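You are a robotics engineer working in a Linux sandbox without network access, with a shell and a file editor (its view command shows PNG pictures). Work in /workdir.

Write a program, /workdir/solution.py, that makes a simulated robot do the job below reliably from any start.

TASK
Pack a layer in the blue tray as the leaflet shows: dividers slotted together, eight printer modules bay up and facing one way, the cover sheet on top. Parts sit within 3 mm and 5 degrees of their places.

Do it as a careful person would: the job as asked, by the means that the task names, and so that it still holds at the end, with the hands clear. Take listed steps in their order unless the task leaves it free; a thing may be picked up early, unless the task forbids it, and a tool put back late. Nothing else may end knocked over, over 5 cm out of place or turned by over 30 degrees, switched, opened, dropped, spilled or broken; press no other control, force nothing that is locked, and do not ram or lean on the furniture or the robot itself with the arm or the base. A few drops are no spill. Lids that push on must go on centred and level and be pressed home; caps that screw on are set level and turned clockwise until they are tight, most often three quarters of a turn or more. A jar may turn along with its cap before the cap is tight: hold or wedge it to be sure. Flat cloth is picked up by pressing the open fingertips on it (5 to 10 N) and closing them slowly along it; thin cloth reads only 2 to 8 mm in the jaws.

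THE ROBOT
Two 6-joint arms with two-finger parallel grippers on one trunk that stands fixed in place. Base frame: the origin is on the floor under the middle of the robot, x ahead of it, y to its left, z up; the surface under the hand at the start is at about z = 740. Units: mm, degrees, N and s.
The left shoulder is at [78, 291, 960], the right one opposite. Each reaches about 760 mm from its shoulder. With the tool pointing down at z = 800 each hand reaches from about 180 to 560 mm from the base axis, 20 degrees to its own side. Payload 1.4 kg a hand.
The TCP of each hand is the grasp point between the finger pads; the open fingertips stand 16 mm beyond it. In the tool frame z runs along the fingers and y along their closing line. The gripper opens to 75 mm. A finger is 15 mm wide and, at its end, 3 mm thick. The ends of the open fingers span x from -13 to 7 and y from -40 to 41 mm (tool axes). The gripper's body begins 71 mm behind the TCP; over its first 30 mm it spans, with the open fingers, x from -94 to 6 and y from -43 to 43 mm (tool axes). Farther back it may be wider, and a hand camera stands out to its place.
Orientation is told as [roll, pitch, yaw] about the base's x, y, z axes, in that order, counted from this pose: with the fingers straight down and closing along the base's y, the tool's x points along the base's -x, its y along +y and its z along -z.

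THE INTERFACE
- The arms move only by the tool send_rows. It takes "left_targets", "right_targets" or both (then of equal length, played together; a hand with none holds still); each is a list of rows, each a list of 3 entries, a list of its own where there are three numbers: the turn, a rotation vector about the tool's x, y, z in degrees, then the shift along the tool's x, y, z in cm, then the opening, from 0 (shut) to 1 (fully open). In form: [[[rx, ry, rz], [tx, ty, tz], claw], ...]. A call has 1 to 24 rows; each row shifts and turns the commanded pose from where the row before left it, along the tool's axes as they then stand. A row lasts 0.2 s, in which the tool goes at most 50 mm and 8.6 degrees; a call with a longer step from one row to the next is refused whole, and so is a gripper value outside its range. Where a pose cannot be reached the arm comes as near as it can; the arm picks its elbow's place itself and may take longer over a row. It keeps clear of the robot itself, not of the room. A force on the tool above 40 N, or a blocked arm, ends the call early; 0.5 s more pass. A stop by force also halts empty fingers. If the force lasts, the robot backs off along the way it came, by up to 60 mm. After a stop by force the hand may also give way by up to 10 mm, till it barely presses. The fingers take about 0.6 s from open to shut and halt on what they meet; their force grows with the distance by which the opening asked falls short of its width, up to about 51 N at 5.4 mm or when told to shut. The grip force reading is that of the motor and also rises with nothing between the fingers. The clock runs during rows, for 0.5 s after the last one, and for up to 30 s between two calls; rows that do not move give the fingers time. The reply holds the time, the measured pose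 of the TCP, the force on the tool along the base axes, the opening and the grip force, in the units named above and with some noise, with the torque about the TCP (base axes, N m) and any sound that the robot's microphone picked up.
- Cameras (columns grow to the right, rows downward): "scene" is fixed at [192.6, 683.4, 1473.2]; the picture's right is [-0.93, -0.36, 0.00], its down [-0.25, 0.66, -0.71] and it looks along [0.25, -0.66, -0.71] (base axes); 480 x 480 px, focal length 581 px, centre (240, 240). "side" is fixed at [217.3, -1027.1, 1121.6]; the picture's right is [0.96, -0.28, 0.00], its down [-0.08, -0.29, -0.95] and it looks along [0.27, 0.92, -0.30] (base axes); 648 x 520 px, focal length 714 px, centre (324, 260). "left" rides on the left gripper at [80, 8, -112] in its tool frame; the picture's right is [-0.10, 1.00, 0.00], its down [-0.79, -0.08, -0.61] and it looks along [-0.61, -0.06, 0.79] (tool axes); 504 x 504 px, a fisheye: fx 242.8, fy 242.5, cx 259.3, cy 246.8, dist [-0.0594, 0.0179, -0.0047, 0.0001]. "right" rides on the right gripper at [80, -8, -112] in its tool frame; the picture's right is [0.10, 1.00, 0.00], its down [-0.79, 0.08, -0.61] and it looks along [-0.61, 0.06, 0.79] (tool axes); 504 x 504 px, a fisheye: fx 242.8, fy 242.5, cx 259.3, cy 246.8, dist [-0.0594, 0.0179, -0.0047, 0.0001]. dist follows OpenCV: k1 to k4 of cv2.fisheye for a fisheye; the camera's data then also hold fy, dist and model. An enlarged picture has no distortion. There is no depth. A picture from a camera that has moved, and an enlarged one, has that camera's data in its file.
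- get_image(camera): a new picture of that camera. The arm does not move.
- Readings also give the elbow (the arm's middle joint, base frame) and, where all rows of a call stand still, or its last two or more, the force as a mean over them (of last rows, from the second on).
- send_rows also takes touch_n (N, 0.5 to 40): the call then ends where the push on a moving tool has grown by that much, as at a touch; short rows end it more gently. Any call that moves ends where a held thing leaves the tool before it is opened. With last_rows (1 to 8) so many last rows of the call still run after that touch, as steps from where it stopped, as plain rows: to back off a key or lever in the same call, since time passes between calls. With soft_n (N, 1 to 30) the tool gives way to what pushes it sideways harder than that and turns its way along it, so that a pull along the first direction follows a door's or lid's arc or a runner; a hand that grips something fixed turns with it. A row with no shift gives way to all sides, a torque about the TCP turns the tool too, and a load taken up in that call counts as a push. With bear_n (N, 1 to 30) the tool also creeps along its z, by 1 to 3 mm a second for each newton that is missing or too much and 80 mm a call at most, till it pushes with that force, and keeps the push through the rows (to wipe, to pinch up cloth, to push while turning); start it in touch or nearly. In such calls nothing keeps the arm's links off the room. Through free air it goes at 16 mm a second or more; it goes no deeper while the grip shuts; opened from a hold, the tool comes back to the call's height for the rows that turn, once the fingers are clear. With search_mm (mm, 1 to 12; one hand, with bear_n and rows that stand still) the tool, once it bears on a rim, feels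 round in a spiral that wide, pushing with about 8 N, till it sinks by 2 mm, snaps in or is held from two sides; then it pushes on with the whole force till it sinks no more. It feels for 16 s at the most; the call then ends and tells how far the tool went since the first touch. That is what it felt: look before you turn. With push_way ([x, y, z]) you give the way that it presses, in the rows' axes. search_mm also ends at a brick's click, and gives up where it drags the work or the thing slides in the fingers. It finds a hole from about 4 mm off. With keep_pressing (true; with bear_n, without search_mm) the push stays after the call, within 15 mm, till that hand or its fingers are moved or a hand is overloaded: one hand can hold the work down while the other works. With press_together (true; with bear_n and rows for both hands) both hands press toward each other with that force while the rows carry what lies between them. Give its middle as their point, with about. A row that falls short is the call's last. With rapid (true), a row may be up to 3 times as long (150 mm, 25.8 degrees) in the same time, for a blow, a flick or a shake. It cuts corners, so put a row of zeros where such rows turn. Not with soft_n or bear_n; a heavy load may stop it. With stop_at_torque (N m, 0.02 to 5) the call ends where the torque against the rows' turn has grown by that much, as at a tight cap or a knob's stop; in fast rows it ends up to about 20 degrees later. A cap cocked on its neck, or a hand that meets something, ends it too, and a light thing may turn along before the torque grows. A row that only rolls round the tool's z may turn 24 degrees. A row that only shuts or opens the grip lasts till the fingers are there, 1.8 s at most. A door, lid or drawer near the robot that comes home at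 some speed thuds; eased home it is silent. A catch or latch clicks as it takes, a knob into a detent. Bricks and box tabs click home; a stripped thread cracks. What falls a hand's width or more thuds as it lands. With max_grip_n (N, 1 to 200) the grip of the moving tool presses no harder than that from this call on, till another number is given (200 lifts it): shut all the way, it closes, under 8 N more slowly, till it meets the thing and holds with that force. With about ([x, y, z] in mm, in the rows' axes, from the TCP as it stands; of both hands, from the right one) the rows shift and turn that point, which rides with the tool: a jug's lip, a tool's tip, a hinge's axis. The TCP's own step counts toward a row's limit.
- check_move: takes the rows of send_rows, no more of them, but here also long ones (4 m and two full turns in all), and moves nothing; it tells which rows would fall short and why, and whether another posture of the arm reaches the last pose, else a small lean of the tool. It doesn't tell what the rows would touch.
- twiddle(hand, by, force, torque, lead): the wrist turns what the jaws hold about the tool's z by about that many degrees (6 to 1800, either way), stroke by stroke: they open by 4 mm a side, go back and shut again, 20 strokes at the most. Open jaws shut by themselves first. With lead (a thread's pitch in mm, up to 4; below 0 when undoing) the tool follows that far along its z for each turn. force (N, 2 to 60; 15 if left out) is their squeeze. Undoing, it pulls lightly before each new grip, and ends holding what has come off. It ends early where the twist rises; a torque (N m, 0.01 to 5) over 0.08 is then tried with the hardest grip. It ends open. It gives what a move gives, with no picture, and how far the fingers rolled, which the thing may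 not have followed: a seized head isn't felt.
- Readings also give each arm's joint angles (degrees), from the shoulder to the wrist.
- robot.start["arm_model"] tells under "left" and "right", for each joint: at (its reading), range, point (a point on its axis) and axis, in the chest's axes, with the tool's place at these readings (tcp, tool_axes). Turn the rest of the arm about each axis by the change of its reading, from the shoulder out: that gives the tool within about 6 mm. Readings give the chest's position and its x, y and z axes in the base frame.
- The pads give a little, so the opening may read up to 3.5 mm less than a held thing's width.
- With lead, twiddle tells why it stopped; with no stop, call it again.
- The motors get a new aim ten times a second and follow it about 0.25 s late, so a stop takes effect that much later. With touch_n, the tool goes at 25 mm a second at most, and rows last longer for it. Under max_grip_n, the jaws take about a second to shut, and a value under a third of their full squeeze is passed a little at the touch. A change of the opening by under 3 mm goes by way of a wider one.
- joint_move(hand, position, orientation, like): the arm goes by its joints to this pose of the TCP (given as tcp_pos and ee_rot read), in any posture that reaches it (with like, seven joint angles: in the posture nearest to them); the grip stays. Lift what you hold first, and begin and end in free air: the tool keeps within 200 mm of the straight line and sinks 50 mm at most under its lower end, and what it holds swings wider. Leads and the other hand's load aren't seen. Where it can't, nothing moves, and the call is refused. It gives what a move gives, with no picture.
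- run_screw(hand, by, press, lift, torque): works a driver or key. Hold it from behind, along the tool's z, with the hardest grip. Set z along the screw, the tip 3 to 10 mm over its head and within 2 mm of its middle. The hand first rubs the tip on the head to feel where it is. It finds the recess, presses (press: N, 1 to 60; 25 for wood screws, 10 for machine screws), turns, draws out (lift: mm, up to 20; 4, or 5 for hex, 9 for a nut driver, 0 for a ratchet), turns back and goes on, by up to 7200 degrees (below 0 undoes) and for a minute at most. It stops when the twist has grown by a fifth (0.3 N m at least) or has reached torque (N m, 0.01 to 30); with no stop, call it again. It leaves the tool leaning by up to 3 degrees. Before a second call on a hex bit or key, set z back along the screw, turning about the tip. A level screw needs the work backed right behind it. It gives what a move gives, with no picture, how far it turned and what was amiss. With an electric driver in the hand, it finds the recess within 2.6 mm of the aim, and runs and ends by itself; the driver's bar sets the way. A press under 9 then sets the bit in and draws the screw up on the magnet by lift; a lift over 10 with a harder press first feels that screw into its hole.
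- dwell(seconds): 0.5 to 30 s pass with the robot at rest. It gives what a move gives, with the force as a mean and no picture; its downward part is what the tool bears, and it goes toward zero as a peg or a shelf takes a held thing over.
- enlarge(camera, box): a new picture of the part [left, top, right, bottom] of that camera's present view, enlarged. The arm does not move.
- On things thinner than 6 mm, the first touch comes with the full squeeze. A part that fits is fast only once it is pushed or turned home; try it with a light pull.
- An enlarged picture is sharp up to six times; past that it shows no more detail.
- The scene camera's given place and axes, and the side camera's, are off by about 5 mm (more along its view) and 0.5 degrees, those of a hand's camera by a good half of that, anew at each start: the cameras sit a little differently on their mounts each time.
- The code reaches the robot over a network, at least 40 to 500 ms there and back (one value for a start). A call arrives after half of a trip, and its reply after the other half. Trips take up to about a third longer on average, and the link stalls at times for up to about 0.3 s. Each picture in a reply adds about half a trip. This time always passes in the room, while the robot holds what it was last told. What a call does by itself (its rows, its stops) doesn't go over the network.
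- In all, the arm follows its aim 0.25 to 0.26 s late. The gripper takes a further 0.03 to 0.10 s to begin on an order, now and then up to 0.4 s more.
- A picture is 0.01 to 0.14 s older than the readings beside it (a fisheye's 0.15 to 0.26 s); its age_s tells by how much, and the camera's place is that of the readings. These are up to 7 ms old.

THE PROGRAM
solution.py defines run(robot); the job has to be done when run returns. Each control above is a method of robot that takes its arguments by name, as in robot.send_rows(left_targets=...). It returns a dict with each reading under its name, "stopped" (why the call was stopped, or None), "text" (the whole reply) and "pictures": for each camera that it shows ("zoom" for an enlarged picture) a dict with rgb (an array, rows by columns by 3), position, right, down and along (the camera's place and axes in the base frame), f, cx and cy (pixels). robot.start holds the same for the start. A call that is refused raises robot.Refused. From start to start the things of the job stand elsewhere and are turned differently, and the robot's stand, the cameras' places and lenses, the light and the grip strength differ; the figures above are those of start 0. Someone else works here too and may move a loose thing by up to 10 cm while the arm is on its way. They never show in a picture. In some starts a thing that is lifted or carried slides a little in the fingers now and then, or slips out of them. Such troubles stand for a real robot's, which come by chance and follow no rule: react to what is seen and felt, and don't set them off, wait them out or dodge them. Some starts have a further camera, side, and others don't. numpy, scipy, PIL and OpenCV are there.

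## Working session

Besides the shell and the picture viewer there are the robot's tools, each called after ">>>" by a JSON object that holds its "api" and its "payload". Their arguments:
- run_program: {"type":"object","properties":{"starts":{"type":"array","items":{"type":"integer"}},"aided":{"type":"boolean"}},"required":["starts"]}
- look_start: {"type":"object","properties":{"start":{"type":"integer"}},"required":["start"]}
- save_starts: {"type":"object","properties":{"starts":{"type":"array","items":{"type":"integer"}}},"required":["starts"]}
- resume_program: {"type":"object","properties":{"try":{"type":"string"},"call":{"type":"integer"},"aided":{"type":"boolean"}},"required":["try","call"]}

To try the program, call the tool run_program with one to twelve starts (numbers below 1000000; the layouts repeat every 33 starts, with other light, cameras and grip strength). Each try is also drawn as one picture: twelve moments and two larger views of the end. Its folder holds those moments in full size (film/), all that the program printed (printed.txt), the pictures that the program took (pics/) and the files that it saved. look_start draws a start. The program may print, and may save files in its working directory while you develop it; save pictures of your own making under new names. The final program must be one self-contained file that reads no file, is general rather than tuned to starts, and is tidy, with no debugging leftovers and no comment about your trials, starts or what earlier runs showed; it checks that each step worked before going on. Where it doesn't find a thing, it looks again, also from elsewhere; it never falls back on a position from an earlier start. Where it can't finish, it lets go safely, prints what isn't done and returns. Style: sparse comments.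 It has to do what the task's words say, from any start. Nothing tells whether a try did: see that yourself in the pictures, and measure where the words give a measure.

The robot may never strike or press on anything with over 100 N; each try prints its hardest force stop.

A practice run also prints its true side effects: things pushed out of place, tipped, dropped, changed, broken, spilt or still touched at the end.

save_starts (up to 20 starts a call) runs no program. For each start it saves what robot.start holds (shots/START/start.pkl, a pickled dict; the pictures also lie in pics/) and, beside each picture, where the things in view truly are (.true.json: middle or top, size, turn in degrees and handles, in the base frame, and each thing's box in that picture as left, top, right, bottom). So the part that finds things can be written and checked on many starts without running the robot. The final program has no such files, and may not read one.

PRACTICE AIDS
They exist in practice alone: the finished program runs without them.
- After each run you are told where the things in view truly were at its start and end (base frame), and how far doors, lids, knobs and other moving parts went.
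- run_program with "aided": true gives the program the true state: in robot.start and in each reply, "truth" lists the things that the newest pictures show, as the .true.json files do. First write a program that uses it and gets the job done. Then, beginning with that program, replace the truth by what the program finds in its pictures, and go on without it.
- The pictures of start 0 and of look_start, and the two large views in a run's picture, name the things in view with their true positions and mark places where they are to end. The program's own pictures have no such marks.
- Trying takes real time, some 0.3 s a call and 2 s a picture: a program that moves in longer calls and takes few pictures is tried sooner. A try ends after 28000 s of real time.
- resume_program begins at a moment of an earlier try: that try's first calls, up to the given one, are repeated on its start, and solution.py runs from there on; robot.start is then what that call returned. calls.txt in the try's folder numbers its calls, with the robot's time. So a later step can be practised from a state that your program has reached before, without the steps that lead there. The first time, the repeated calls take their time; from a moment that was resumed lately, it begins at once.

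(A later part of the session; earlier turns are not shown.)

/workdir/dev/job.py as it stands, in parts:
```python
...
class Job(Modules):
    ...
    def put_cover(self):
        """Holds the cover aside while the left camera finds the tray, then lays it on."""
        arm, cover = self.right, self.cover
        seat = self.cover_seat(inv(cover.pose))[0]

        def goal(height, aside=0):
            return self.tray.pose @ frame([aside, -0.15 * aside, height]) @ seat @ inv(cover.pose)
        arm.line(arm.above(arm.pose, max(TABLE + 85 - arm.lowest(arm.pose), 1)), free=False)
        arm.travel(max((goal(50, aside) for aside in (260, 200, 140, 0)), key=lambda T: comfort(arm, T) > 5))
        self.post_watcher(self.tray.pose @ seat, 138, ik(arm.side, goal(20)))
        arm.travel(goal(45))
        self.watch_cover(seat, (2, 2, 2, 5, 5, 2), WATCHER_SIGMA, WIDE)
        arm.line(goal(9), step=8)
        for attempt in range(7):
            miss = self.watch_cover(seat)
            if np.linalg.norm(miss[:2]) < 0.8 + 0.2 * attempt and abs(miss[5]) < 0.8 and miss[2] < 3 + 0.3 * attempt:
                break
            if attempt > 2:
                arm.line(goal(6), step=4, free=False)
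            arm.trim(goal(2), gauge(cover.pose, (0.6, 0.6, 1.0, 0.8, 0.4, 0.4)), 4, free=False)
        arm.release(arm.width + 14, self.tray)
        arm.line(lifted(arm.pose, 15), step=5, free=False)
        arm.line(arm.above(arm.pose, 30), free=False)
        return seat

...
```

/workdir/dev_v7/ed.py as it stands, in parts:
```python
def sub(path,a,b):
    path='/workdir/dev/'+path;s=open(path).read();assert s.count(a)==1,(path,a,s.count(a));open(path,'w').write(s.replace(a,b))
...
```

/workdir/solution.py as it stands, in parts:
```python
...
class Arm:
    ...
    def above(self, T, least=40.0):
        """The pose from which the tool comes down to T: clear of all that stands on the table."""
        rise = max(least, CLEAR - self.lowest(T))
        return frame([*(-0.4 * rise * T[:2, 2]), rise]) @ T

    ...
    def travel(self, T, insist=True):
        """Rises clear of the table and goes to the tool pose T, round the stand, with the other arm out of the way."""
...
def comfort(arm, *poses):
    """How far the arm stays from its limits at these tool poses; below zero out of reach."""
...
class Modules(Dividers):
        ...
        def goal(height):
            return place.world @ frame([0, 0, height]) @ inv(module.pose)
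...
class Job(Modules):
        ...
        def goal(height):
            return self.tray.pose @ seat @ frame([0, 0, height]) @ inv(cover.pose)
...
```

```bash
cd /workdir; cat dev/eyes.py dev/find.py
```

```text
from find import *  # dev

HAND_SIGMA = (1.5, 1.5, 2.0, 0.4, 0.4, 0.3)
WATCHER_SIGMA = (6, 6, 6, 1.5, 1.5, 1.5)
WIDE, NEAR, FINE = (20, 14, 9, 5, 3, 1.8, 1.2), (8, 5, 3, 1.8, 1.2), (3, 1.8, 1.2, 1.2)
TIPS = frame([0, 0, 16])


def flat(shift, yaw):
    """The sigma of a thing that may only slide on the table."""
    return shift, shift, 0, 0, 0, yaw


def facing(T, like):
    """T, turned by half a turn if that brings its y axis nearer to a direction."""
    return T @ frame(R=rz(180 * (T[:2, 1] @ like[:2] < 0)))


def pinch(tip, yaw=0.0, tilt=0.0, lean=0.0):
    """The tool frame that puts the fingertips at a point."""
    return pointing(tip, yaw, tilt, lean) @ inv(TIPS)


def comfort(arm, *poses):
    """How far the arm stays from its limits at these tool poses; below zero out of reach."""
    room = 90.0
    for T in poses:
        q = arm.joints(T)
        if q is None:
            return -1.0
        room = min(room, margin(q), (q[2] - Q_LOW[2]) / 3, stand_gap(arm.side, fk(arm.side, q)))
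    return room


class Scene:
    """The arms, and what is known of the things on the table."""

    def __init__(self, robot):
        self.robot, self.floor = robot, Floor()
        self.left, self.right = self.arms = Arm(robot, "left", self.floor), Arm(robot, "right", self.floor)
        self.left.partner, self.right.partner = self.right, self.left
        self.things, self.stand, self.tray = [], Body(STAND, np.eye(4)), None

    def study(self, views, free, radii=NEAR, tag=""):
        """Fits the free bodies (body: sigma) to the views; these may be hands, whose local correction then follows."""
        parts = [b for arm in self.arms for b in [arm.hand] + arm.fingers]
        measured = [b for b in free if b not in parts]
        measured += [b for b in self.things if b.on in measured and b not in free and (b.shape in (LONG, SHORT) or b.shaded)]
        bodies = self.things + parts + [self.stand] + [b for b in measured if b not in self.things]
        before = {b: b.pose.copy() for b in free}  # dev
        fit(views, bodies, measured, {b: np.array(sigma, float) for b, sigma in free.items()}, radii)
        for arm in self.arms:
            arm.settle()
        n = keep(tag, views, bodies, before, {b: np.array(s, float) for b, s in free.items()}, measured, radii, q=[a.q for a in self.arms], width=[a.width for a in self.arms])  # dev
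        note(f"look {n} {tag}", *[f"\n      {NAMES[id(b.shape)]} {b.shares}/{b.seen} moved {untwist(inv(before[b]) @ b.pose)} sd {b.spread}" for b in free])  # dev

    def credible(self, view, body):
        """Whether a fit can count: a module's bay must be dark, and the tray in which it lies must fit too."""
        if body.shape is not MODULE or body in (self.left.held, self.right.held):
            return body.seen > 25
        bay = apply(body.world, [0, -6, 8])
        dark = overhead(view, [], bay, 15, bay[2], 3.0)[0]["dark"].mean()
        note("      bay", dark) if dark < 0.8 else None  # dev
        return body.seen > 25 and (dark > 0.7 if body.on is None else dark > 0.55 and self.tray.score > 0.55)

    def choose(self, views, body, guesses, free, radii, least, enough=0.0, tag=""):
        """Fits from guesses of a body's pose, and keeps the best result if it scores at least so much."""
        before = best = {b: (b.pose, b.shares) for b in free}
        for guess in guesses:
            for b in free:
                b.pose = guess if b is body else before[b][0]
            self.study(views, free, radii, tag)
            if body.score > least and self.credible(views[-1], body):
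                least, best = body.score, {b: (b.pose, b.shares) for b in free}
                if body.score > enough:
                    break
        for b in free:
            b.pose, b.shares = best[b]
        for arm in self.arms:
            arm.settle()
        return best is not before

    def search(self, arm, view, shape, top, centre, reach, count=1):
        return locate(view, arm.riders, shape, top, centre, reach, count)

    def relocate(self, arm, body, top, sigma=HAND_SIGMA, least=0.48):
        """Finds a thing that stands level where it was, or near there, in a new picture; tells whether it did."""
        view = arm.picture()

        def guesses():
            yield body.pose
            for _, T in self.search(arm, view, body.shape, top, body.pose[:2, 3], 150, 2):
                yield facing(T, body.pose[:2, 1])
        return self.choose([view], body, guesses(), {body: flat(10, 3), arm.hand: sigma}, WIDE, least, 0.72, "find")

    def look_for(self, arm, body, top, name):
        for shift, azimuth, distance, elevation in ((0, None, 300, 70), (70, 150, 380, 60), (-70, 210, 380, 60)):
            self.vantage(arm, body.pose[:3, 3] + [0, shift, 0], distance, elevation, azimuth)
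            if self.relocate(arm, body, top, least=0.55):
                return
        raise Trouble(f"the {name} was not found")

    def vantage(self, arm, target, distance, elevation, azimuth=None, beside=None):
        """Brings the camera to look at a point, as nearly from the given side as it can, beside a posture of the other arm."""
        if azimuth is None:
            away = root(arm.side) - target
            azimuth = math.degrees(math.atan2(away[1], away[0]))
        options = itertools.product((0, -30, 40, 80, 130, 200), (0, -8, 8, -16, 16, -30), (0, -10, 10, -20, 20, -35, 35, -50, 50))
        weights = np.array([0.25, 1, 0.5] if beside is None else [0.08, 1, 1])
        for dd, de, da in sorted(options, key=lambda o: np.linalg.norm(o * weights)):
            eye = target + rz(azimuth + da) @ ry(-elevation - de) @ [distance + dd, 0, 0]
            T = pointing(eye, azimuth + da + 180, 66 - elevation - de) @ frame(-arm.camera.pose[:3, 3])
            q = arm.joints(T, 7)
            if q is not None and q[2] > 30 and arm.lowest(T) > CLEAR and (beside is None or arm.gap([q], beside) > ARMS_APART + 25):
                note("vantage", arm.side, distance + dd, elevation + de, azimuth + da)  # dev
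                return arm.travel(T, beside is None)
        raise Trouble(f"the {arm.side} arm finds no place to look from")

    def overlook(self, points):
        """Brings a free hand's camera as steeply over points in the tray as it can get; returns its arm."""
        rng, best = np.random.default_rng(1), (np.inf, None, None)
        for arm in [arm for arm in self.arms if arm.held is None] * 4000:
            elevation, distance = rng.uniform(40, 80), rng.uniform(180, 280)
            eye = points.mean(0) + rz(rng.uniform(110, 250)) @ ry(-elevation) @ [distance, 0, 0]
            T = pointing(eye, rng.uniform(-130, 130), rng.uniform(-5, 40), rng.uniform(-20, 20)) @ frame(-arm.camera.pose[:3, 3])
            q = ik(arm.side, T)
            if margin(q) > 10 and q[2] > 36 and arm.sees(T, points, 70).all() and stand_gap(arm.side, T) > 25:
                cost = abs(70 - elevation) + 0.05 * distance + 0.06 * np.abs(q - arm.q).max()
                if cost < best[0] and arm.lowest(T) > CLEAR and apply(inv(self.tray.pose), arm.hull(T))[:, 1].max() < 190:
                    best = cost, arm, T
                    chosen = elevation, distance, q  # dev
        _, arm, T = best
        if arm is None:
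            raise Trouble("the tray cannot be seen from above")
        note("overlook", arm.side, *chosen)  # dev
        arm.travel(T)
        return arm

    def sight_fingers(self, arm):
        """Finds where the camera sits relative to the fingers."""
        arm.picture()
        view = arm.picture(apply(arm.pose, box((-6, 6), (-44, 44), (-15, 16))))
        fit([view], arm.fingers, arm.fingers, {arm.camera: np.array([3, 3, 3, 0.3, 0.3, 0.3])}, (6, 4, 2.5, 1.5, 0.8, 0.6))
        note("fingers", arm.side, untwist(inv(MOUNTS[arm.side]) @ arm.camera.pose), [f.shares for f in arm.fingers])  # dev

    def viewpoints(self, arm, count):
        """Widely different tool poses from which the arm sees the tray."""
        rng, options = np.random.default_rng(1), []
        x, y = self.tray.pose[:2, 3]
        corners = apply(self.tray.pose, box((-165, 0, 165), (-71, 71), (22,)))
        for _ in range(4000):
            place = [rng.uniform(250, x), y + rng.uniform(-200, 420), rng.uniform(850, 950)]
            T = pointing(place, rng.uniform(-130, 130), rng.uniform(-5, 35), rng.uniform(-25, 25))
            q = ik(arm.side, T)
            if margin(q) > 10 and q[2] > 34 and abs(q[0]) < 62 and stand_gap(arm.side, T) > 25:
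                clear = arm.sees(T, corners, 25) & (np.linalg.norm(corners - apply(T, arm.camera.pose[:3, 3]), axis=1) < 530)
                if clear.sum() >= 5:
                    options.append(q)
        chosen, scale = [arm.q], np.array([1.5, 1, 1, 1, 1, 0.35])
        while options and len(chosen) <= count:
            gaps = [min(np.linalg.norm((q - c) * scale) for c in chosen) for q in options]
            chosen.append(options.pop(int(np.argmax(gaps))))
        tour = [chosen.pop(0)]
        while chosen:
            tour.append(chosen.pop(int(np.argmin([np.abs(q - tour[-1]).max() for q in chosen]))))
        return [fk(arm.side, q) for q in tour[1:]]

    def sight_tray(self, arm, centre, reach):
        """The empty tray as the arm sees it from where it stands; None if unseen."""
        view = arm.picture()
        merit, T = self.search(arm, view, TRAY, TABLE + 22, centre, reach)[0]
        tray = Body(TRAY, facing(T, [1, 0]))
        self.study([view], {tray: (20, 20, 15, 4, 4, 5)}, WIDE, "tray")
        return tray if merit > 0.5 and tray.score > 0.52 and tray.seen > 100 else None

    def calibrate_arms(self):
        """Finds the tray, and fits both arms' models to its looks from many postures."""
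        sightings = []
        for arm in self.arms:
            arm.sync()
        for arm, first in ((self.right, pointing([370, -190, 960], 0, 25)), (self.left, pointing([380, 120, 960], -40, 20))):
            arm.partner.park(False)
            arm.travel(first)
            self.sight_fingers(arm)
            for shift in ((0, 0), (60, 70), (0, -90), (-40, 90)):
                if self.tray is None:
                    arm.travel(frame([*shift, 0]) @ first)
                    self.tray = self.sight_tray(arm, (500, -180), 270)
            if self.tray is None:
                raise Trouble("the tray was not found")
            self.tray.pose = level(self.tray.pose, TABLE)
            for T in self.viewpoints(arm, 7):
                arm.travel(T)
                tray = self.sight_tray(arm, self.tray.pose[:2, 3], 130)
                if tray:
                    sightings.append((arm, arm.q, arm.play, inv(arm.pose) @ tray.pose, tray.cov))
                    misses = calibrate(sightings, self.arms, self.tray)
                    arm.correct(np.eye(4))
            note("calibrated", arm.side, misses, "\n", arm.model, self.tray.pose[:3, 3], yaw_of(self.tray.pose))  # dev
        self.things.append(self.tray)
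from arm import *  # dev


def overhead(view, riders, centre, reach, z, cell):
    """Colour classes on a level grid at height z, and the base position of the grid's first cell."""
    steps = np.arange(-reach, reach + 1e-6, cell)
    X = np.stack(np.broadcast_arrays(centre[0] + steps[None], centre[1] + steps[:, None], z), -1)
    uv = view.pixels(X)
    hidden = np.zeros(view.rgb.shape[:2], np.uint8)
    for body in riders:
        for part in body.shape.parts:
            spots = np.concatenate([(part[:, None] * s + part[None] * (1 - s)).reshape(-1, 3) for s in (0.25, 0.5)])
            spots = np.clip(view.pixels(apply(body.world, spots)), -3000, 3000)
            cv2.fillConvexPoly(hidden, cv2.convexHull(spots.astype(np.int32)), 1)
    valid = view.inside(uv) & (view.sample(uv, cv2.dilate(hidden, np.ones((7, 7), np.uint8))) == 0)
    rgb = view.sample(uv, view.rgb) * (MAT / view.mat) + 1
    r, g, b = cv2.GaussianBlur(rgb, (0, 0), 0.6).transpose(2, 0, 1)
    blue = ramp(b / g, 1.18, 1.26) * ramp(b / r, 1.35, 1.5) * ramp(b, 40, 70)
    tan = ramp(r / b, 1.1, 1.35) * ramp(r, 45, 75) * ramp(b / g, 0.35, 0.5)
    mat = ramp(g / r, 1.25, 1.5) * ramp(g, 30, 55) * (1 - blue)
    dark = (1 - mat) * (1 - blue) * (1 - tan) * ramp(-g, -150, -95)
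    size = 2 * round(6 / cell) + 1
    ridge = cv2.morphologyEx(rgb.min(2).astype(np.float32), cv2.MORPH_TOPHAT, np.ones((size, size), np.uint8))
    white = ramp(ridge, 15, 80) * (1 - tan)
    maps = dict(blue=blue, tan=tan, mat=mat, dark=dark, white=white, seen=valid)
    return {k: (m * valid).astype(np.float32) for k, m in maps.items()}, X[0, 0]


def band(x, y, near, far):
    return [(-x, x, y + near, y + far), (-x, x, -y - far, -y - near), (x + near, x + far, -y, y), (-x - far, -x - near, -y, y)]


# How things look from above: height of the origin under the top, grid cell, step and period of yaw,
# and (colour, weight, rectangles) terms.
PATTERNS = {
    TRAY: (22, 3.0, 3, 180, [("blue", 1, [(-165, 165, -71, 71)]), ("mat", -1, [(-165, 165, -71, 71)]),
                             ("blue", -0.7, band(165, 71, 3, 30)), ("mat", 0.3, band(165, 71, 3, 30))]),
    COVER: (1.5, 3.0, 3, 180, [("tan", 1.2, [(-170, 170, -76, 76)]), ("tan", -0.8, band(170, 76, 3, 22)),
                               ("tan", -0.4, [(-33, -15, -9, 9), (15, 33, -9, 9)])]),
    LONG: (11, 2.0, 1.5, 180, [("tan", 1.2, [(-162, 162, -2.5, 2.5)]), ("tan", -1, band(162, 3, 3, 22))]),
    SHORT: (11, 2.0, 3, 180, [("tan", 1.2, [(-68, 68, -2.5, 2.5)]), ("tan", -0.7, band(68, 3, 3, 22)),
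                              ("tan", -0.6, [(-90, -74, -3, 3), (74, 90, -3, 3)])]),
    RACK: (13, 2.0, 3, 180, [("dark", 1, [(-60, 60, -56, 56)]), ("dark", -0.8, band(60, 56, 3, 16)),
                             ("tan", 0.5, [(-60, 60, y - 5, y + 5) for y in (-45, -15, 15, 45)])]),
    MODULE: (14, 1.5, 7.5, 360, [("white", 0.8, [(-28, 28, 20.5, 25.5)]), ("white", -0.5, [(-28, 28, -24, 9)]),
                                 ("dark", 0.6, [(-32, 32, -28, 11)]), ("dark", -0.3, band(36, 30, 2, 12))]),
}


def locate(view, riders, shape, top, centre, reach, count=1, apart=40.0):
    """The likeliest level poses of a shape near a place, as (merit, pose), for a given height of its top."""
    drop, cell, step, period, terms = PATTERNS[shape]
    half = math.ceil(max(math.hypot(max(-r[0], r[1]), max(-r[2], r[3])) for _, _, rects in terms for r in rects) / cell)
    maps, corner = overhead(view, riders, centre, cell * (half + round(reach / cell)), top, cell)
    gy, gx = np.mgrid[-half:half + 1, -half:half + 1] * cell
    best = angle = None
    for yaw in np.arange(0, period, step):
        c, s = math.cos(math.radians(yaw)), math.sin(math.radians(yaw))
        x, y = c * gx + s * gy, c * gy - s * gx
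        kernels = {}
        for colour, weight, rects in terms:
            mask = sum((x >= r[0]) & (x <= r[1]) & (y >= r[2]) & (y <= r[3]) for r in rects)
            kernels[colour] = kernels.get(colour, 0) + weight * mask / mask.sum()
        merit = sum(cv2.matchTemplate(maps[k], v.astype(np.float32), cv2.TM_CCORR) for k, v in kernels.items())
        if best is None:
            best, angle = merit, np.zeros_like(merit)
        angle[merit > best] = yaw
        best = np.maximum(best, merit)
    found = []
    for _ in range(count):
        j, i = np.unravel_index(best.argmax(), best.shape)
        found.append((float(best[j, i]), frame(corner + [(i + half) * cell, (j + half) * cell, -drop], rz(angle[j, i]))))
        cv2.circle(best, (int(i), int(j)), round(apart / cell), -1.0, -1)
    return found
```

```bash
cd /workdir; cat dev/strips.py dev/log.py
```

```text
from eyes import *  # dev

RIM, SEAT = 22.5, 15.0
SEATS = [frame([0, 0, SEAT])] + [frame([x, 0, SEAT], rz(90)) for x in (0, 82, -82)]
STRIP_IN_HAND = (3, 0.4, 2, 1, 1.5, 0.3)
PINCH_GAUGE = gauge(TIPS, (2.5, 1.2, 1.5, 1.5, 1.5, 0.7))


class Dividers(Scene):
    """Slots the dividers into the tray."""

    def __init__(self, robot):
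        super().__init__(robot)
        self.rack, self.shove_left = None, 41.0

    def find_rack(self):
        self.rack = Body(RACK, self.tray.pose @ frame([0, -165, 0]))
        strips = [Body(SHORT if i else LONG, frame([0, 45 - 30 * i, 16]), self.rack) for i in range(4)]
        self.things = [b for b in self.things if b.shape not in (RACK, LONG, SHORT)] + [self.rack] + strips
        self.look_for(self.right, self.rack, TABLE + 13, "rack")
        note("rack", versus(self.rack, "rack"))  # dev

    def plan_divider(self, strip, seat, shove=(0, 0, 0), pull=(0, 0, 0)):
        """The best (merit, grip, lean in the rack) for a divider, were the rack shoved and the tray pulled so."""
        arm, best = self.right, (-99.0, None, 0)
        spots = (0, -41, 41, -62, 62) if strip.shape is LONG else (-22,)
        for x, tilt, flip in itertools.product(spots, range(-20, 45, 5), (0, 180)):
            grip = frame(R=rz(flip)) @ pinch([x, 0, 1], 0, tilt)
            ends = [frame(pull) @ self.tray.pose @ seat @ frame(R=rz(turned)) @ grip for turned in (0, 180)]
            there = max(comfort(arm, T, lifted(T, 45)) for T in ends)
            for lean in (0, 5, -5, 9, -9, 13, -13) if there > 4 else ():
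                T = frame(shove) @ strip.world @ frame(R=rx(lean)) @ grip
                room = min(there, comfort(arm, T, lifted(T, 60)))
                merit = 3 * min(room, 10) + 0.5 * min(room, 25) - 0.25 * abs(tilt - 5) - 0.08 * abs(x + 20) - abs(lean)
                if room > 4 and merit > best[0]:
                    best = merit, grip, lean
                if room >= min(there, 12):
                    break
        return best

    def slide(self, arm, shift):
        """Drags what the fingers hold over the table, aiming beyond by what the wrist gives."""
        goal, lead = frame(shift) @ arm.pose, np.zeros(3)
        for _ in range(3):
            arm.line(frame(lead) @ goal, step=4, free=False)
            left = (goal[:3, 3] - arm.pose[:3, 3]) * [1, 1, 0]
            note("slide", shift, left)  # dev
            if np.linalg.norm(left) < 4:
                break
            lead = np.clip(lead + left, -25, 25)

    def draw_tray(self):
        """Draws the tray nearer by its wall, where the long divider's seat is beyond the arm's reach."""
        arm, strip = self.right, next(b for b in self.things if b.shape is LONG)
        way = (root("right") - self.tray.pose[:3, 3]) * [1, 1, 0]
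        way /= np.linalg.norm(way)
        pull = next((d for d in range(0, 36, 5) if self.plan_divider(strip, SEATS[0], pull=d * way)[0] > 20), 36)
        note("pull", pull)  # dev
        if not pull:
            return
        grips = [frame([x, -70, 0], rz(flip)) @ pinch([0, 0, 13], 0, tilt) for x in (25, 45) for flip in (0, 180) for tilt in (0, 15)]
        grip = max(grips, key=lambda G: comfort(arm, self.tray.pose @ G, lifted(self.tray.pose @ G, 50)))
        arm.jaws(24)
        arm.travel(arm.above(self.tray.pose @ grip))
        if not self.relocate(arm, self.tray, TABLE + 22):
            raise Trouble("the tray was lost from sight")
        arm.line(lifted(self.tray.pose @ grip, 16), self.tray.pose @ grip, step=8)
        arm.jaws(0)
        before = arm.pose
        if arm.width > 1:
            self.slide(arm, max(pull, 15) * way)
        self.tray.pose = level(arm.pose @ inv(before) @ self.tray.pose, TABLE)
        arm.follow([arm.q], free=False)
        arm.jaws(20)
        arm.line(lifted(arm.pose, 25), free=False)

    def needed_shove(self):
        """How far the rack has to go from the stand for its last divider to come within reach."""
        last = [b for b in self.things if b.on is self.rack][-1]
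        shove = 0
        while shove < self.shove_left and self.plan_divider(last, SEATS[-1], shove=(shove, 0, 0))[0] < 22:
            shove += 6
        return min(shove, self.shove_left)

    def pick_divider(self, strip, seat):
        """Pinches a divider and draws it out of the rack."""
        arm, rack = self.right, self.rack
        arm.jaws(OPENING)
        for attempt in range(4):
            _, grip, lean = self.plan_divider(strip, seat)
            if grip is None:
                self.look_for(arm, rack, TABLE + 13, "rack")
                raise Trouble("a divider is out of reach")
            taken, before = frame(R=rx(lean)) @ grip, rack.pose
            arm.travel(lifted(strip.world @ taken, 60))
            if not self.relocate(arm, rack, TABLE + 13):
                self.look_for(arm, rack, TABLE + 13, "rack")
            elif np.linalg.norm(untwist(inv(before) @ rack.pose)) < 10 and comfort(arm, strip.world @ taken) > 3.5:
                break
        else:
            raise Trouble("the rack does not stay in view")
        arm.jaws(22)
        arm.line(lifted(strip.world @ taken, 18))
        self.study([arm.picture()], {rack: flat(2, 0.7), strip: flat(0.7, 0.3), arm.hand: HAND_SIGMA}, FINE, "strip")
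        if strip.shares[1] < 0.5:
            raise Trouble("a divider is not in its slot")
        arm.line(strip.world @ taken, step=6)
        arm.trim(strip.world @ taken, PINCH_GAUGE)
        arm.jaws(0)
        x, _, z, _, pitch, _ = untwist(inv(strip.world @ taken) @ arm.pose)
        note("gripped", arm.width, lean, untwist(inv(strip.world @ taken) @ arm.pose))  # dev
        if not 1.0 < arm.width < 6:
            raise Trouble("a divider was missed")
        arm.grasp(strip, inv(grip @ twist([x, 0, z, 0, pitch, 0])))
        shove = self.needed_shove() if strip.shape is SHORT and any(b.on is rack for b in self.things) else 0
        if shove > 3:
            before, self.shove_left = arm.pose, self.shove_left - shove
            self.slide(arm, np.array([shove, 0, 0]))
            moved = (arm.pose - before)[:3, 3] * [1, 1, 0]
            self.shove_left += shove - moved[0]
            rack.pose, arm.taken_at = frame(moved) @ rack.pose, arm.pose
        arm.line(strip.world @ lifted(inv(strip.pose), 16), step=6, free=False)

    def both_views(self, body):
        return [self.right.picture(), self.left.picture(np.vstack([self.tray.corners, body.corners]))]

    def watch_divider(self, strip, seat, radii=FINE, tag=""):
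        """The strip's lower corners, from their places on the rim above the seat, as both cameras show them."""
        views = self.both_views(strip)
        free = {self.tray: flat(3, 1), self.right.hand: HAND_SIGMA, self.left.hand: WATCHER_SIGMA, strip: STRIP_IN_HAND}
        self.study(views, free, radii, tag)
        if strip.score < 0.5:
            slides = [strip.pose @ twist([x, 0, 0, 0, pitch, 0]) for x in (0, 14, -14) for pitch in (0, 4, -4)]
            self.choose(views, strip, slides, {**free, strip: (6, 0.4, 5, 1, 4, 0.3)}, (12,) + NEAR, strip.score, 0.7, "slid")
        if min(self.tray.shares[1], strip.shares[1]) < 0.5:
            raise Trouble("the divider or the tray was lost from sight")
        note("   ends", tag, self.ends(strip, seat).ravel(), self.tray.shares, strip.shares)  # dev
        return self.ends(strip, seat)

    def ends(self, strip, seat):
        corners = box(strip.shape.bounds[[0, -1], 0], (0,), (-11,))
        return apply(inv(self.tray.pose @ seat) @ strip.world, corners) - corners - [0, 0, RIM - SEAT + 11]

    def swing(self, strip, seat, joint=1):
        """How the strip's lower corners move, in the seat's axes, per degree of a joint."""
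        motion = adjoint(inv(strip.pose)) @ self.right.response()[:, joint]
        corners = box(strip.shape.bounds[[0, -1], 0], (0,), (-11,))
        axes = (inv(self.tray.pose @ seat) @ strip.world)[:3, :3]
        return (motion[:3] + np.cross(np.radians(motion[3:]), corners)) @ axes.T

    def dip(self, strip, seat, end, depth):
        """Lowers an end between its ribs by the shoulder alone, whose path has no scatter, wagging it a little."""
        arm, wag = self.right, min(1.2 / abs(self.swing(strip, seat, 5)[end, 1]), 1.3)
        for attempt in range(2):
            height, rate = self.ends(strip, seat)[end, 2], -self.swing(strip, seat)[end, 2]
            heights = np.linspace(min(height, 1.0), -depth - 2 * attempt, 10)
            arm.follow([arm.q + [0, (height - h) / rate, 0, 0, 0, wag * s]
                        for h, s in zip(heights, (0, 1, 1, -1, -1, 1, 1, -1, -1, 0))], free=False)
            ends = self.watch_divider(strip, seat, NEAR, "dip")[:end + 1]
            if np.abs(ends[:, 1]).max() > 2.5 or ends[0, 0] > 2.8 or ends[end, 2] > 0 > ends[0, 0] + 0.3:
                return False
            if ends[:, 2].max() < -3.2:
                return True
        return False

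    def enter_near(self, strip, seat, inset):
        """Tilts the strip and dips its near end between the ribs, inset from the wall."""
        arm, half, hover = self.right, strip.shape.bounds[-1, 0], 3.0
        corner, pitch = frame([-half, 0, -11]), math.degrees(5.5 / half)
        for attempt in range(5):
            motion = self.swing(strip, seat)[0]
            slant = motion[:2] / motion[2]
            place = frame([inset - half + (hover + 1) * slant[0], hover * slant[1], RIM - SEAT + hover], ry(-pitch))
            goal = self.tray.pose @ seat @ place @ inv(corner) @ inv(strip.pose)
            scale = gauge(strip.pose @ corner @ frame(R=ry(pitch)), (0.8, 0.7, 1.6, 2.5, pitch / 6, pitch / 10), slant)
            note("   steer", inset, slant, scale @ untwist(inv(arm.pose) @ goal))  # dev
            if attempt and np.abs(scale @ untwist(inv(arm.pose) @ goal)).max() < 1.3:
                break
            arm.trim(goal, scale)
            self.watch_divider(strip, seat, tag="steer")
        return self.dip(strip, seat, 0, 7.0)

    def enter_far(self, strip, seat):
        """Slides the near end up to the wall, brings the far end over its ribs, and dips it."""
        half = strip.shape.bounds[-1, 0]
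        for attempt in range(4):
            (near, far), motion = self.ends(strip, seat), self.swing(strip, seat)
            slant = motion[1, :2] / motion[1, 2]
            gap, aside = np.array([near[0], far[1]]) - slant * far[2]
            push = gap + 1.8 if gap > (0.3 if attempt else -0.8) else 0.0
            if push == 0 and abs(aside) < 1.0 and far[2] > 0:
                break
            rise = np.clip(far[2], 2, 5) - far[2]
            tolerance = np.array([0.9, 0.5, 1.3, 2.5, 35 / half, 25 / half])
            turns = np.degrees([0, -(rise + 0.5 * (near[2] + 6)), -aside + slant[1] * rise]) / (2 * half)
            miss = np.r_[-push, -aside, rise, turns] / tolerance
            self.right.nudge(miss, gauge(strip.pose @ frame([half, 0, -11]), tolerance, slant), free=False)
            if self.watch_divider(strip, seat, tag="align")[0, 2] > -2:
                return False
        return self.dip(strip, seat, 1, 8.0)

    def post_watcher(self, place, azimuth, beside):
        """Brings the left camera to where it sees the tray's ends and a place in it, beside a posture of the right arm."""
        for elevation in (38, 50, 30):
            self.vantage(self.left, place[:3, 3], 380, elevation, azimuth, beside)
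            self.left.picture()
            view = self.left.picture(self.tray.corners, 0.1)
            if self.choose([view], self.tray, [self.tray.pose], {self.tray: flat(3, 1), self.left.hand: WATCHER_SIGMA}, WIDE, 0.4):
                return
        self.look_for(self.left, self.tray, TABLE + 22, "tray")
        raise Trouble("the tray was lost from sight")

    def seat_divider(self, strip, seat):
        arm, inset = self.right, 1.1
        for attempt in range(3):
            turns = [seat @ frame(R=rz(a)) for a in (0, 180)]
            seat, before = max(turns, key=lambda S: comfort(arm, self.tray.pose @ S @ inv(strip.pose))), self.tray.pose
            arm.travel(self.tray.pose @ seat @ frame([0, 0, 36]) @ inv(strip.pose))
            if not self.relocate(arm, self.tray, TABLE + 22, least=0.2) or self.tray.shares[1] < 0.6:
                self.look_for(arm, self.tray, TABLE + 22, "tray")
            elif np.linalg.norm(untwist(inv(before) @ self.tray.pose)) < 15:
                break
        self.post_watcher(self.tray.pose @ seat, 138 if strip.shape is LONG else 120, arm.q)
        if self.swing(strip, seat)[:, 0].mean() > 0:
            seat, strip.pose = seat @ frame(R=rz(180)), strip.pose @ frame(R=rz(180))
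        for attempt in range(8):
            self.watch_divider(strip, seat, NEAR, "over")
            if not self.enter_near(strip, seat, inset):
                x, y, z = self.ends(strip, seat)[0]
                inset += 0.9 if z > -1.5 and x < 1.5 else -0.7 if x > 2.5 else 0
                note("TRY", NAMES[id(strip.shape)][0] + "0")  # dev
            elif self.enter_far(strip, seat):
                arm.line(self.tray.pose @ seat @ frame([0, 0, -2.5]) @ inv(strip.pose), step=3, free=False)
                ends = self.watch_divider(strip, seat, NEAR, "down") + [0, 0, RIM - SEAT + 11]
                note("TRY", NAMES[id(strip.shape)][0] + "2")  # dev
                if np.abs(ends).max() < 2.5:
                    return seat
            else: note("TRY", NAMES[id(strip.shape)][0] + "1")  # dev
            arm.line(lifted(arm.pose, 7 - self.ends(strip, seat)[:, 2].min()), step=5, free=False)
        raise Trouble("a divider does not go in")

    def place_divider(self, index):
        arm = self.right
        if arm.held is None:
            strips = [b for b in self.things if b.on is self.rack and b.shape is (SHORT if index else LONG)]
            if not strips:
                raise Trouble("a divider is missing from the rack")
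            self.pick_divider(strips[0], SEATS[index])
        strip = arm.held
        seat = self.seat_divider(strip, SEATS[index])
        arm.release(16, self.tray)
        strip.pose = seat
        arm.line(lifted(arm.pose, 30), step=8, free=False)
        note("left", in_tray("divider"))  # dev
import pickle, os, time as _time
import numpy as np, cv2
np.set_printoptions(precision=2, suppress=True, linewidth=200)
_DEV = dict(n=0, robot=None, calls=0, clock=0, t0=_time.time(), truth=None, cap=2300, troubles=[])
def note(*a):
    with open('log.txt', 'a') as f:
        print('[%d %.0f]' % (_DEV['calls'], _DEV['clock']), *[round(x, 2) if isinstance(x, float) else x for x in a], file=f)
class Spy:
    def __init__(s, r): s._r = r; _DEV['start'] = r.start; s.start = r.start; s.Refused = r.Refused; _DEV['truth'] = r.start.get('truth')
    def __getattr__(s, k):
        f = getattr(s._r, k)
        def call(**a):
            if _DEV['clock'] > _DEV['cap'] or _time.time() - _DEV['t0'] > _DEV['cap'] * 2.1: raise RuntimeError('dev cap')
            _DEV['calls'] += 1
            r = f(**a); _DEV['clock'] = r.get('clock', _DEV['clock'])
            if r.get('truth'): _DEV['truth'] = r['truth']
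            if 'sound' in r.get('text', '').lower() or 'thud' in r.get('text', '') : note('SOUND', [l for l in r['text'].splitlines() if 'sound' in l.lower() or 'thud' in l])
            return r
        return call
def keep(tag, views, bodies, before, free, measured, radii, **state):
    os.makedirs('looks', exist_ok=True); _DEV['n'] += 1
    allb = []
    for b in list(bodies) + [v.camera for v in views] + list(free):
        for c in b.lineage():
            if c not in allb: allb.append(c)
    pics = [dict(v.pic, cam=allb.index(v.camera), mat=v.mat, rgb=cv2.imencode('.jpg', np.asarray(v.pic['rgb'])[..., ::-1], [1, 98, cv2.IMWRITE_JPEG_SAMPLING_FACTOR, cv2.IMWRITE_JPEG_SAMPLING_FACTOR_444])[1]) for v in views]
    B = [dict(name=NAMES.get(id(b.shape)), pose=b.pose, before=before.get(b, b.pose), on=allb.index(b.on) if b.on else None, sigma=free.get(b), measured=b in measured, shaded=b.shaded, drawn=b in bodies) for b in allb]
    pickle.dump(dict(tag=tag, pics=pics, bodies=B, radii=radii, truth=_DEV['truth'], call=_DEV['calls'], **state), open('looks/%03d_%s.pkl' % (_DEV['n'], tag), 'wb'))
    return _DEV['n']
def trace(*a):
    with open('moves.pkl', 'ab') as f: pickle.dump(a, f)
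def truths(name): return [t for t in _DEV['truth'] or [] if name in t['name']]
def _T(t): return frame(t['centre'], rz(t['yaw']))
def versus(b, name):
    ts = truths(name)
    if not ts: return ''
    W = b.world; t = min(ts, key=lambda t: np.linalg.norm(W[:3, 3] - t['centre']))
    return 'vs truth %s yaw %.1f tilt %s' % (W[:3, 3] - t['centre'], (yaw_of(W) - t['yaw'] + 90) % 180 - 90, t['tilt'])
def in_tray(name):
    tr = truths('layer tray')
    if not tr: return ''
    T = frame(np.subtract(tr[0]['centre'], [0, 0, 11]), rz(tr[0]['yaw'] % 180 - 180))
    return ' '.join('%s/%d/%d' % (apply(inv(T), t['centre']).round(0), wrap(t['yaw'] - yaw_of(T)), t['tilt']) for t in truths(name) if np.all(np.abs(apply(inv(T), t['centre'])[:2]) < (175, 80)))
def dev_trouble(r): _DEV['troubles'].append(r)
def dev_end():
    tr = truths('layer tray'); txt = ''
    if tr:
        T = frame(np.subtract(tr[0]['centre'], [0, 0, 11]), rz(tr[0]['yaw'] % 180 - 180))
        for name, places in (('divider', SEATS), ('printer', CELLS), ('cover sheet', [COVER_SEAT])):
            e = [min(np.linalg.norm(apply(inv(T), t['centre']) - P[:3, 3]) for P in places) for t in truths(name)]
            txt += ' %s %s' % (name[0].upper(), np.array([x for x in e if x < 40]).round(1))
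    print('t %d wall %d troubles %d' % (_DEV['clock'], _time.time() - _DEV['t0'], len(_DEV['troubles'])), txt)
_STATE = None
def save_state(job, i):
    table = []; ids = {}
    def enc(o):
        if isinstance(o, Shape): return ('@shape', NAMES[id(o)])
        if o is job.robot: return ('@robot',)
        if isinstance(o, View): return ('@view', o.mat)
        if isinstance(o, (Body, Arm, Scene, Floor)):
            if id(o) not in ids:
                ids[id(o)] = k = len(table); table.append(None)
                table[k] = (type(o).__name__, {a: enc(v) for a, v in vars(o).items() if a != 'reply'})
            return ('@obj', ids[id(o)])
        if isinstance(o, set): return ('@set', [enc(v) for v in o])
        if isinstance(o, (list, tuple)): return [enc(v) for v in o]
        if isinstance(o, dict): return {k: enc(v) for k, v in o.items()}
        return o
    enc(job); os.makedirs('states', exist_ok=True)
    import zlib
    lens = {a.side: {k: v for k, v in a.lens.pic.items() if k != 'rgb'} for a in job.arms}
    open('states/%02d_call%d.z' % (i, _DEV['calls']), 'wb').write(zlib.compress(pickle.dumps((i, table, lens))))
def load_state(robot):
    import zlib, base64
    i, table, lens = pickle.loads(zlib.decompress(base64.b64decode(_STATE)))
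    objs = [object.__new__(globals()[n]) for n, _ in table]
    shapes = {v: next(o for o in list(globals().values()) + list(FINGERS.values()) if id(o) == k) for k, v in NAMES.items()}
    def dec(o):
        if isinstance(o, tuple) and o[0] == '@set': return {dec(v) for v in o[1]}
        if isinstance(o, tuple): return shapes[o[1]] if o[0] == '@shape' else robot if o[0] == '@robot' else o[1] if o[0] == '@view' else objs[o[1]]
        if isinstance(o, list): return [dec(v) for v in o]
        if isinstance(o, dict): return {k: dec(v) for k, v in o.items()}
        return o
    for o, (_, d) in zip(objs, table): vars(o).update({k: dec(v) for k, v in d.items()})
    for a in objs[0].arms: a.lens = View(dict(lens[a.side], rgb=np.zeros((504, 504, 3))), a.camera, a.lens)
    return objs[0], i
def dev_begin(robot):
    if _STATE: return load_state(robot)
    return Job(robot), 0
def dev_crash():
    import traceback; note(traceback.format_exc()); print('CRASH', traceback.format_exc()[-300:])
def dev_skip(job, i): return False
```

```bash
cd /workdir; python - <<'E'
import sys; sys.path.insert(0,'dev')
from ed import *
sub('job', '''        arm.travel(max((goal(50, aside) for aside in (260, 200, 140, 0)), key=lambda T: comfort(arm, T) > 5))
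''','''        waits = [goal(50, aside) for aside in (260, 200, 140)] + [arm.above(arm.taken_at, 50)]
        arm.travel(max(waits, key=lambda T: min(comfort(arm, T), 5)))
''')
E
cat dev/ed.py; python -m pyflakes --version; python build.py; python -c "import ast;ast.parse(open('solution.py').read())"; sed -n 1,200p dev/mock.py | head -120
```

```text
def sub(path,a,b):
    path='/workdir/dev/'+path;s=open(path).read();assert s.count(a)==1,(path,a,s.count(a));open(path,'w').write(s.replace(a,b))
def cut(path,a,z,b):
    """replaces from a up to (not including) z"""
    path='/workdir/dev/'+path;s=open(path).read();assert s.count(a)==1,(path,a,s.count(a));i=s.index(a);j=s.index(z,i+1) if z else len(s);open(path,'w').write(s[:i]+b+s[j:])
"""Kinematic stand-in for the robot with ray-cast pictures; catches coding errors only."""
import sys,pickle,os;sys.path.insert(0,'/workdir/dev');sys.path.insert(0,'/workdir')
import numpy as np,cv2,importlib
import solution as S
from layouts import layout
COL=np.array([[61,120,133],[110,140,200],[45,45,48],[200,165,120],[230,230,230],[70,70,70]],np.float32)
HOLLOW=S.Shape([(S.box((31*s,34.5*s),(-29,25),(-16,11)),2) for s in(-1,1)]+[(S.box((-31,31),(-29,-27.4),(-5,11)),2),(S.box((-31,31),(11,24.6),(-8,13.7)),2)],5)
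class Refused(Exception):pass
class Mock:
    Refused=Refused
    def __init__(s,n):
        s.start=pickle.load(open(f'/workdir/shots/{n}/start.pkl','rb'));L=layout(n);s.B=[]
        s.q={k:S.read_joints(k,s.start) for k in('left','right')};s.w={'left':75.,'right':75.};s.t=0;s.held={}
        s.T={k:S.fk(k,q) for k,q in s.q.items()}
        for name,sh,dz in(('layer tray',S.TRAY,-11),('long div',S.LONG,0),('short div',S.SHORT,0),('printer module',S.MODULE,0),('cover sheet',S.COVER,.5)):
            for t in L(name): s.B.append([sh,S.frame(np.add(t['centre'],[0,0,dz]),S.rz(t['yaw'])@S.rx(-t['tilt']))])
        t=L('long div')[0];s.B.append([S.RACK,S.facing(S.frame([*t['centre'][:2],740],S.rz(t['yaw'])),[1,0])@S.frame([0,-45,0])])
    def true(s,k):
        q=s.q[k];return S.fk(k,q+np.hstack([np.eye(6),np.diag(S.gravity_torque(k,q)),np.zeros((6,12))])@S.MODEL_MEAN)
    def reply(s):
        r=dict(stopped=None,text='',clock=s.t,pictures={})
        for k,q in s.q.items():
            T=S.fk(k,q);g=-1. if k=='left' else 1.
            r[k+'_tcp_pos']=T[:3,3];r[k+'_ee_rot']=S.Rotation.from_matrix(T[:3,:3]@S.DOWN).as_euler('xyz',degrees=True)
            r[k+'_joint angles']=[g*q[0],q[1],0,q[2],q[3],90-g*q[4],-g*q[5]];r[k+'_width']=s.w[k];r[k+'_force']=[0,0,0];r[k+'_grasp_force']=0
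        return r
    def joint_move(s,hand,position,orientation):
        s.T[hand]=S.rpy_frame(position,orientation);return s.reply()
    def send_rows(s,**a):
        for k in('left','right'):
            for r,t,c in a.get(k+'_targets',[]):
                s.T[k]=s.T[k]@S.frame(np.array(t)*10,S.turn(r));aim=S.ik(k,s.T[k]);s.t+=.2
                if aim is None: print('mock: aim out of reach');continue
                s.q[k]=np.clip(s.q[k],aim-S.FRICTION,aim+S.FRICTION);H=s.true(k)
                if k in s.held:
                    b,G,w=s.held[k];b[1]=H@G
                    if c*75>w: del s.held[k]
                if k not in s.held:
                    w0,s.w[k]=s.w[k],c*75
                    if c*75<w0:
                        ys=np.arange(-w0/2,w0/2,.25);P=S.apply(H,[(x,y,z) for y in ys for x in(-4,4) for z in(11,12.5)])
                        for b in s.B:
                            i=((HOLLOW if b[0] is S.MODULE else b[0]).distance(S.apply(S.inv(b[1]),P))<0).reshape(-1,4).any(1)
                            if i.any() and np.ptp(ys[i])+.25>c*75:
                                s.w[k]=np.ptp(ys[i])+.25;s.held[k]=(b,S.frame([0,-(ys[i].max()+ys[i].min())/2,0])@S.inv(H)@b[1],s.w[k]);break
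        s.t+=.6;return s.reply()
    def render(s,k,pic):
        v=S.View(dict(pic,rgb=np.zeros((504,504,3))),None);g=np.stack(np.meshgrid(np.arange(504),np.arange(504)),-1).reshape(-1,2)
        C=S.inv(s.true(k)@S.MOUNTS[k]);P=[(sh,C@T) for sh,T in s.B]+[(S.FINGERS[i],C@s.true(j)@S.frame([0,i*s.w[j]/2,0])) for i in(-1,1) for j in s.q]
        R=v.rays(g);dep,m=S.cast_all(P,R);z=S.apply(S.inv(C),R*np.minimum(dep,1e4)[:,None])[:,2];col=COL[m]*np.where((m==1)&(z<760.8),.7,1)[:,None];pic['rgb']=cv2.GaussianBlur(col.reshape(504,504,3).astype(np.float32),(0,0),.8).astype(np.uint8);return pic
    def get_image(s,camera):
        r=s.reply();r['pictures'][camera]=s.render(camera,dict(s.start['pictures'][camera]));return r
    def enlarge(s,camera,box):
        p=s.start['pictures'][camera];v=S.View(p,None);d=v.rays(np.array([[box[0],(box[1]+box[3])/2],[box[2],(box[1]+box[3])/2]]));x=d[:,:2]/d[:,2:]
        f=504/(x[1,0]-x[0,0]);r=s.reply();r['pictures']['zoom']=s.render(camera,dict(f=f,cx=-x[0,0]*f,cy=252-x[:,1].mean()*f));return r
if __name__=='__main__':
    d='/workdir/runs/mock_start'+sys.argv[1];os.system(f'rm -rf {d};mkdir -p {d}');os.chdir(d);m=Mock(int(sys.argv[1]))
    def skip(job,i):
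        if 5<=i<=8:
            b=[b for b in job.things if b.on is job.rack][0];t=min((t for t in m.B if t[0] is b.shape),key=lambda t:np.linalg.norm(t[1][:3,3]-b.world[:3,3]))
            b.pose,b.on=S.SEATS[i-5],job.tray;t[1]=S.facing(m.B[0][1],[1,0])@b.pose;return True
        if 9<=i<9+int(sys.argv[2]):
            b=job.loose[0];t=min((t for t in m.B if t[0] is b.shape),key=lambda t:np.linalg.norm(t[1][:3,3]-b.world[:3,3]))
            b.pose,b.on=S.CELLS[i-9],job.tray;t[1]=S.facing(m.B[0][1],[1,0])@b.pose;job.packed[i-9]=b;return True
    S.dev_skip=skip;S.run(m);print('time',m.t)Traceback (most recent call last):
  File "<stdin>", line 3, in <module>
  File "/workdir/dev/ed.py", line 2, in sub
    path='/workdir/dev/'+path;s=open(path).read();assert s.count(a)==1,(path,a,s.count(a));open(path,'w').write(s.replace(a,b))
                                ~~~~^^^^^^
FileNotFoundError: [Errno 2] No such file or directory: '/workdir/dev/job'
python3.13: No module named pyflakes
```

```bash
cd /workdir; python - <<'E'
import sys; sys.path.insert(0,'dev')
from ed import *
sub('job.py', '''        arm.travel(max((goal(50, aside) for aside in (260, 200, 140, 0)), key=lambda T: comfort(arm, T) > 5))
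''','''        waits = [goal(50, aside) for aside in (260, 200, 140)] + [arm.above(arm.taken_at, 50)]
        arm.travel(max(waits, key=lambda T: min(comfort(arm, T), 5)))
''')
E
python build.py; cat > dev/lint.py <<'E'
"""undefined globals, unknown attributes, unused names"""
import ast,builtins,sys,re,collections
src=open(sys.argv[1] if len(sys.argv)>1 else 'solution.py').read();t=ast.parse(src)
import symtable
top=symtable.symtable(src,'s','exec');defined={s.get_name() for s in top.get_symbols() if s.is_assigned() or s.is_imported() or s.is_namespace()}|set(dir(builtins))
def walk(st):
    for s in st.get_symbols():
        if s.is_global() and s.is_referenced() and s.get_name() not in defined: print('undefined',st.get_name(),s.get_name())
        if st.get_type()=='function' or str(st.get_type()).endswith('FUNCTION'):
            if s.is_local() and not s.is_referenced() and s.get_name() not in('_','self','.0') and not any(s.get_name() in [x.get_name() for x in c.get_symbols()] for c in st.get_children()): print('unused local',st.get_name(),s.get_name())
    for c in st.get_children(): walk(c)
walk(top)
words=collections.Counter(re.findall(r'[A-Za-z_]\w*',src))
for n in ast.walk(t):
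    if isinstance(n,(ast.FunctionDef,ast.ClassDef)) and words[n.name]<2: print('unused def',n.name)
for s in top.get_symbols():
    if words[s.get_name()]<2: print('unused global',s.get_name())
stored={n.attr for n in ast.walk(t) if isinstance(n,ast.Attribute) and isinstance(n.ctx,ast.Store)}|{n.name for n in ast.walk(t) if isinstance(n,ast.FunctionDef)}
loaded={n.attr for n in ast.walk(t) if isinstance(n,ast.Attribute) and isinstance(n.ctx,ast.Load)}
print('self attrs not stored',{n.attr for n in ast.walk(t) if isinstance(n,ast.Attribute) and isinstance(n.value,ast.Name) and n.value.id in('self','arm','job','module','body') and n.attr not in stored})
print('stored never loaded',{n.attr for n in ast.walk(t) if isinstance(n,ast.Attribute) and isinstance(n.ctx,ast.Store)}-loaded)
E
python dev/lint.py; (OMP_NUM_THREADS=1 timeout 560 python -u dev/mock.py 0 7 > /tmp/mock0.txt 2>&1 &) ; OMP_NUM_THREADS=1 timeout 560 python -u dev/mock.py 17 8 2>&1 | tail; cat /tmp/mock0.txt; grep -h -E "STEP|TROUBLE" runs/mock_start0/log.txt runs/mock_start17/log.txt
```

```text
unused local keep before
unused local keep measured
unused local truths name
unused local dev_end places
unused local dev_skip job
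unused local dev_skip i
unused local box y
unused local box z
unused local skeleton wrist
unused local match_edges kind
unused local pixel_jacobian normal
unused local fit start
unused local fit to_camera
unused local prism axis
unused local prism span
unused local circle a
unused local circle b
unused local circle r
unused local tray_shape s
unused local finger_shape sign
unused local finger_shape rings
unused local arc arch
unused local picture middle
unused local picture half
unused local overhead part
unused local plan_divider seat
unused local plan_divider pull
unused local pick_divider attempt
unused local dip wag
unused local dip rate
unused local seat_divider attempt
unused local seat_divider y
unused local hand_points opening
unused local survey lost
unused local obstacles ignored
unused local around in_tray
unused local endings obstacles
unused local endings cell
unused local takings pose
unused local takings obstacles
unused local takings gap
unused local beginnings grips
unused local forget module
unused local hover attempt
unused local pick_module stood
unused local put_module attempt
unused local fill_cell attempt
unused local cover_seat held
unused local pick_cover attempt
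unused def _T
unused def __getattr__
unused global _T
unused global NONE
self attrs not stored {'cell', 'reach', 'middle'}
stored never loaded {'reply'}
t 129 wall 113 troubles 0 
time 129.20000000000076
[0 0] STEP finding the tray
[40 54] STEP finding the modules
[57 63] STEP finding the cover
[59 66] STEP finding the dividers
[61 69] STEP reaching the tray
[61 69] STEP module 8
[131 147] STEP checking the modules
[0 0] STEP finding the tray
[40 47] STEP finding the modules
[57 57] STEP finding the cover
[59 61] STEP finding the dividers
[61 64] STEP reaching the tray
[70 78] STEP checking the modules
[91 83] STEP checking module 1
[91 83] STEP checking module 2
[91 83] STEP checking module 3
[91 83] STEP checking module 4
[91 83] STEP checking module 5
[91 83] STEP checking module 6
[91 83] STEP checking module 7
[91 83] STEP checking module 8
[91 83] STEP the cover
```

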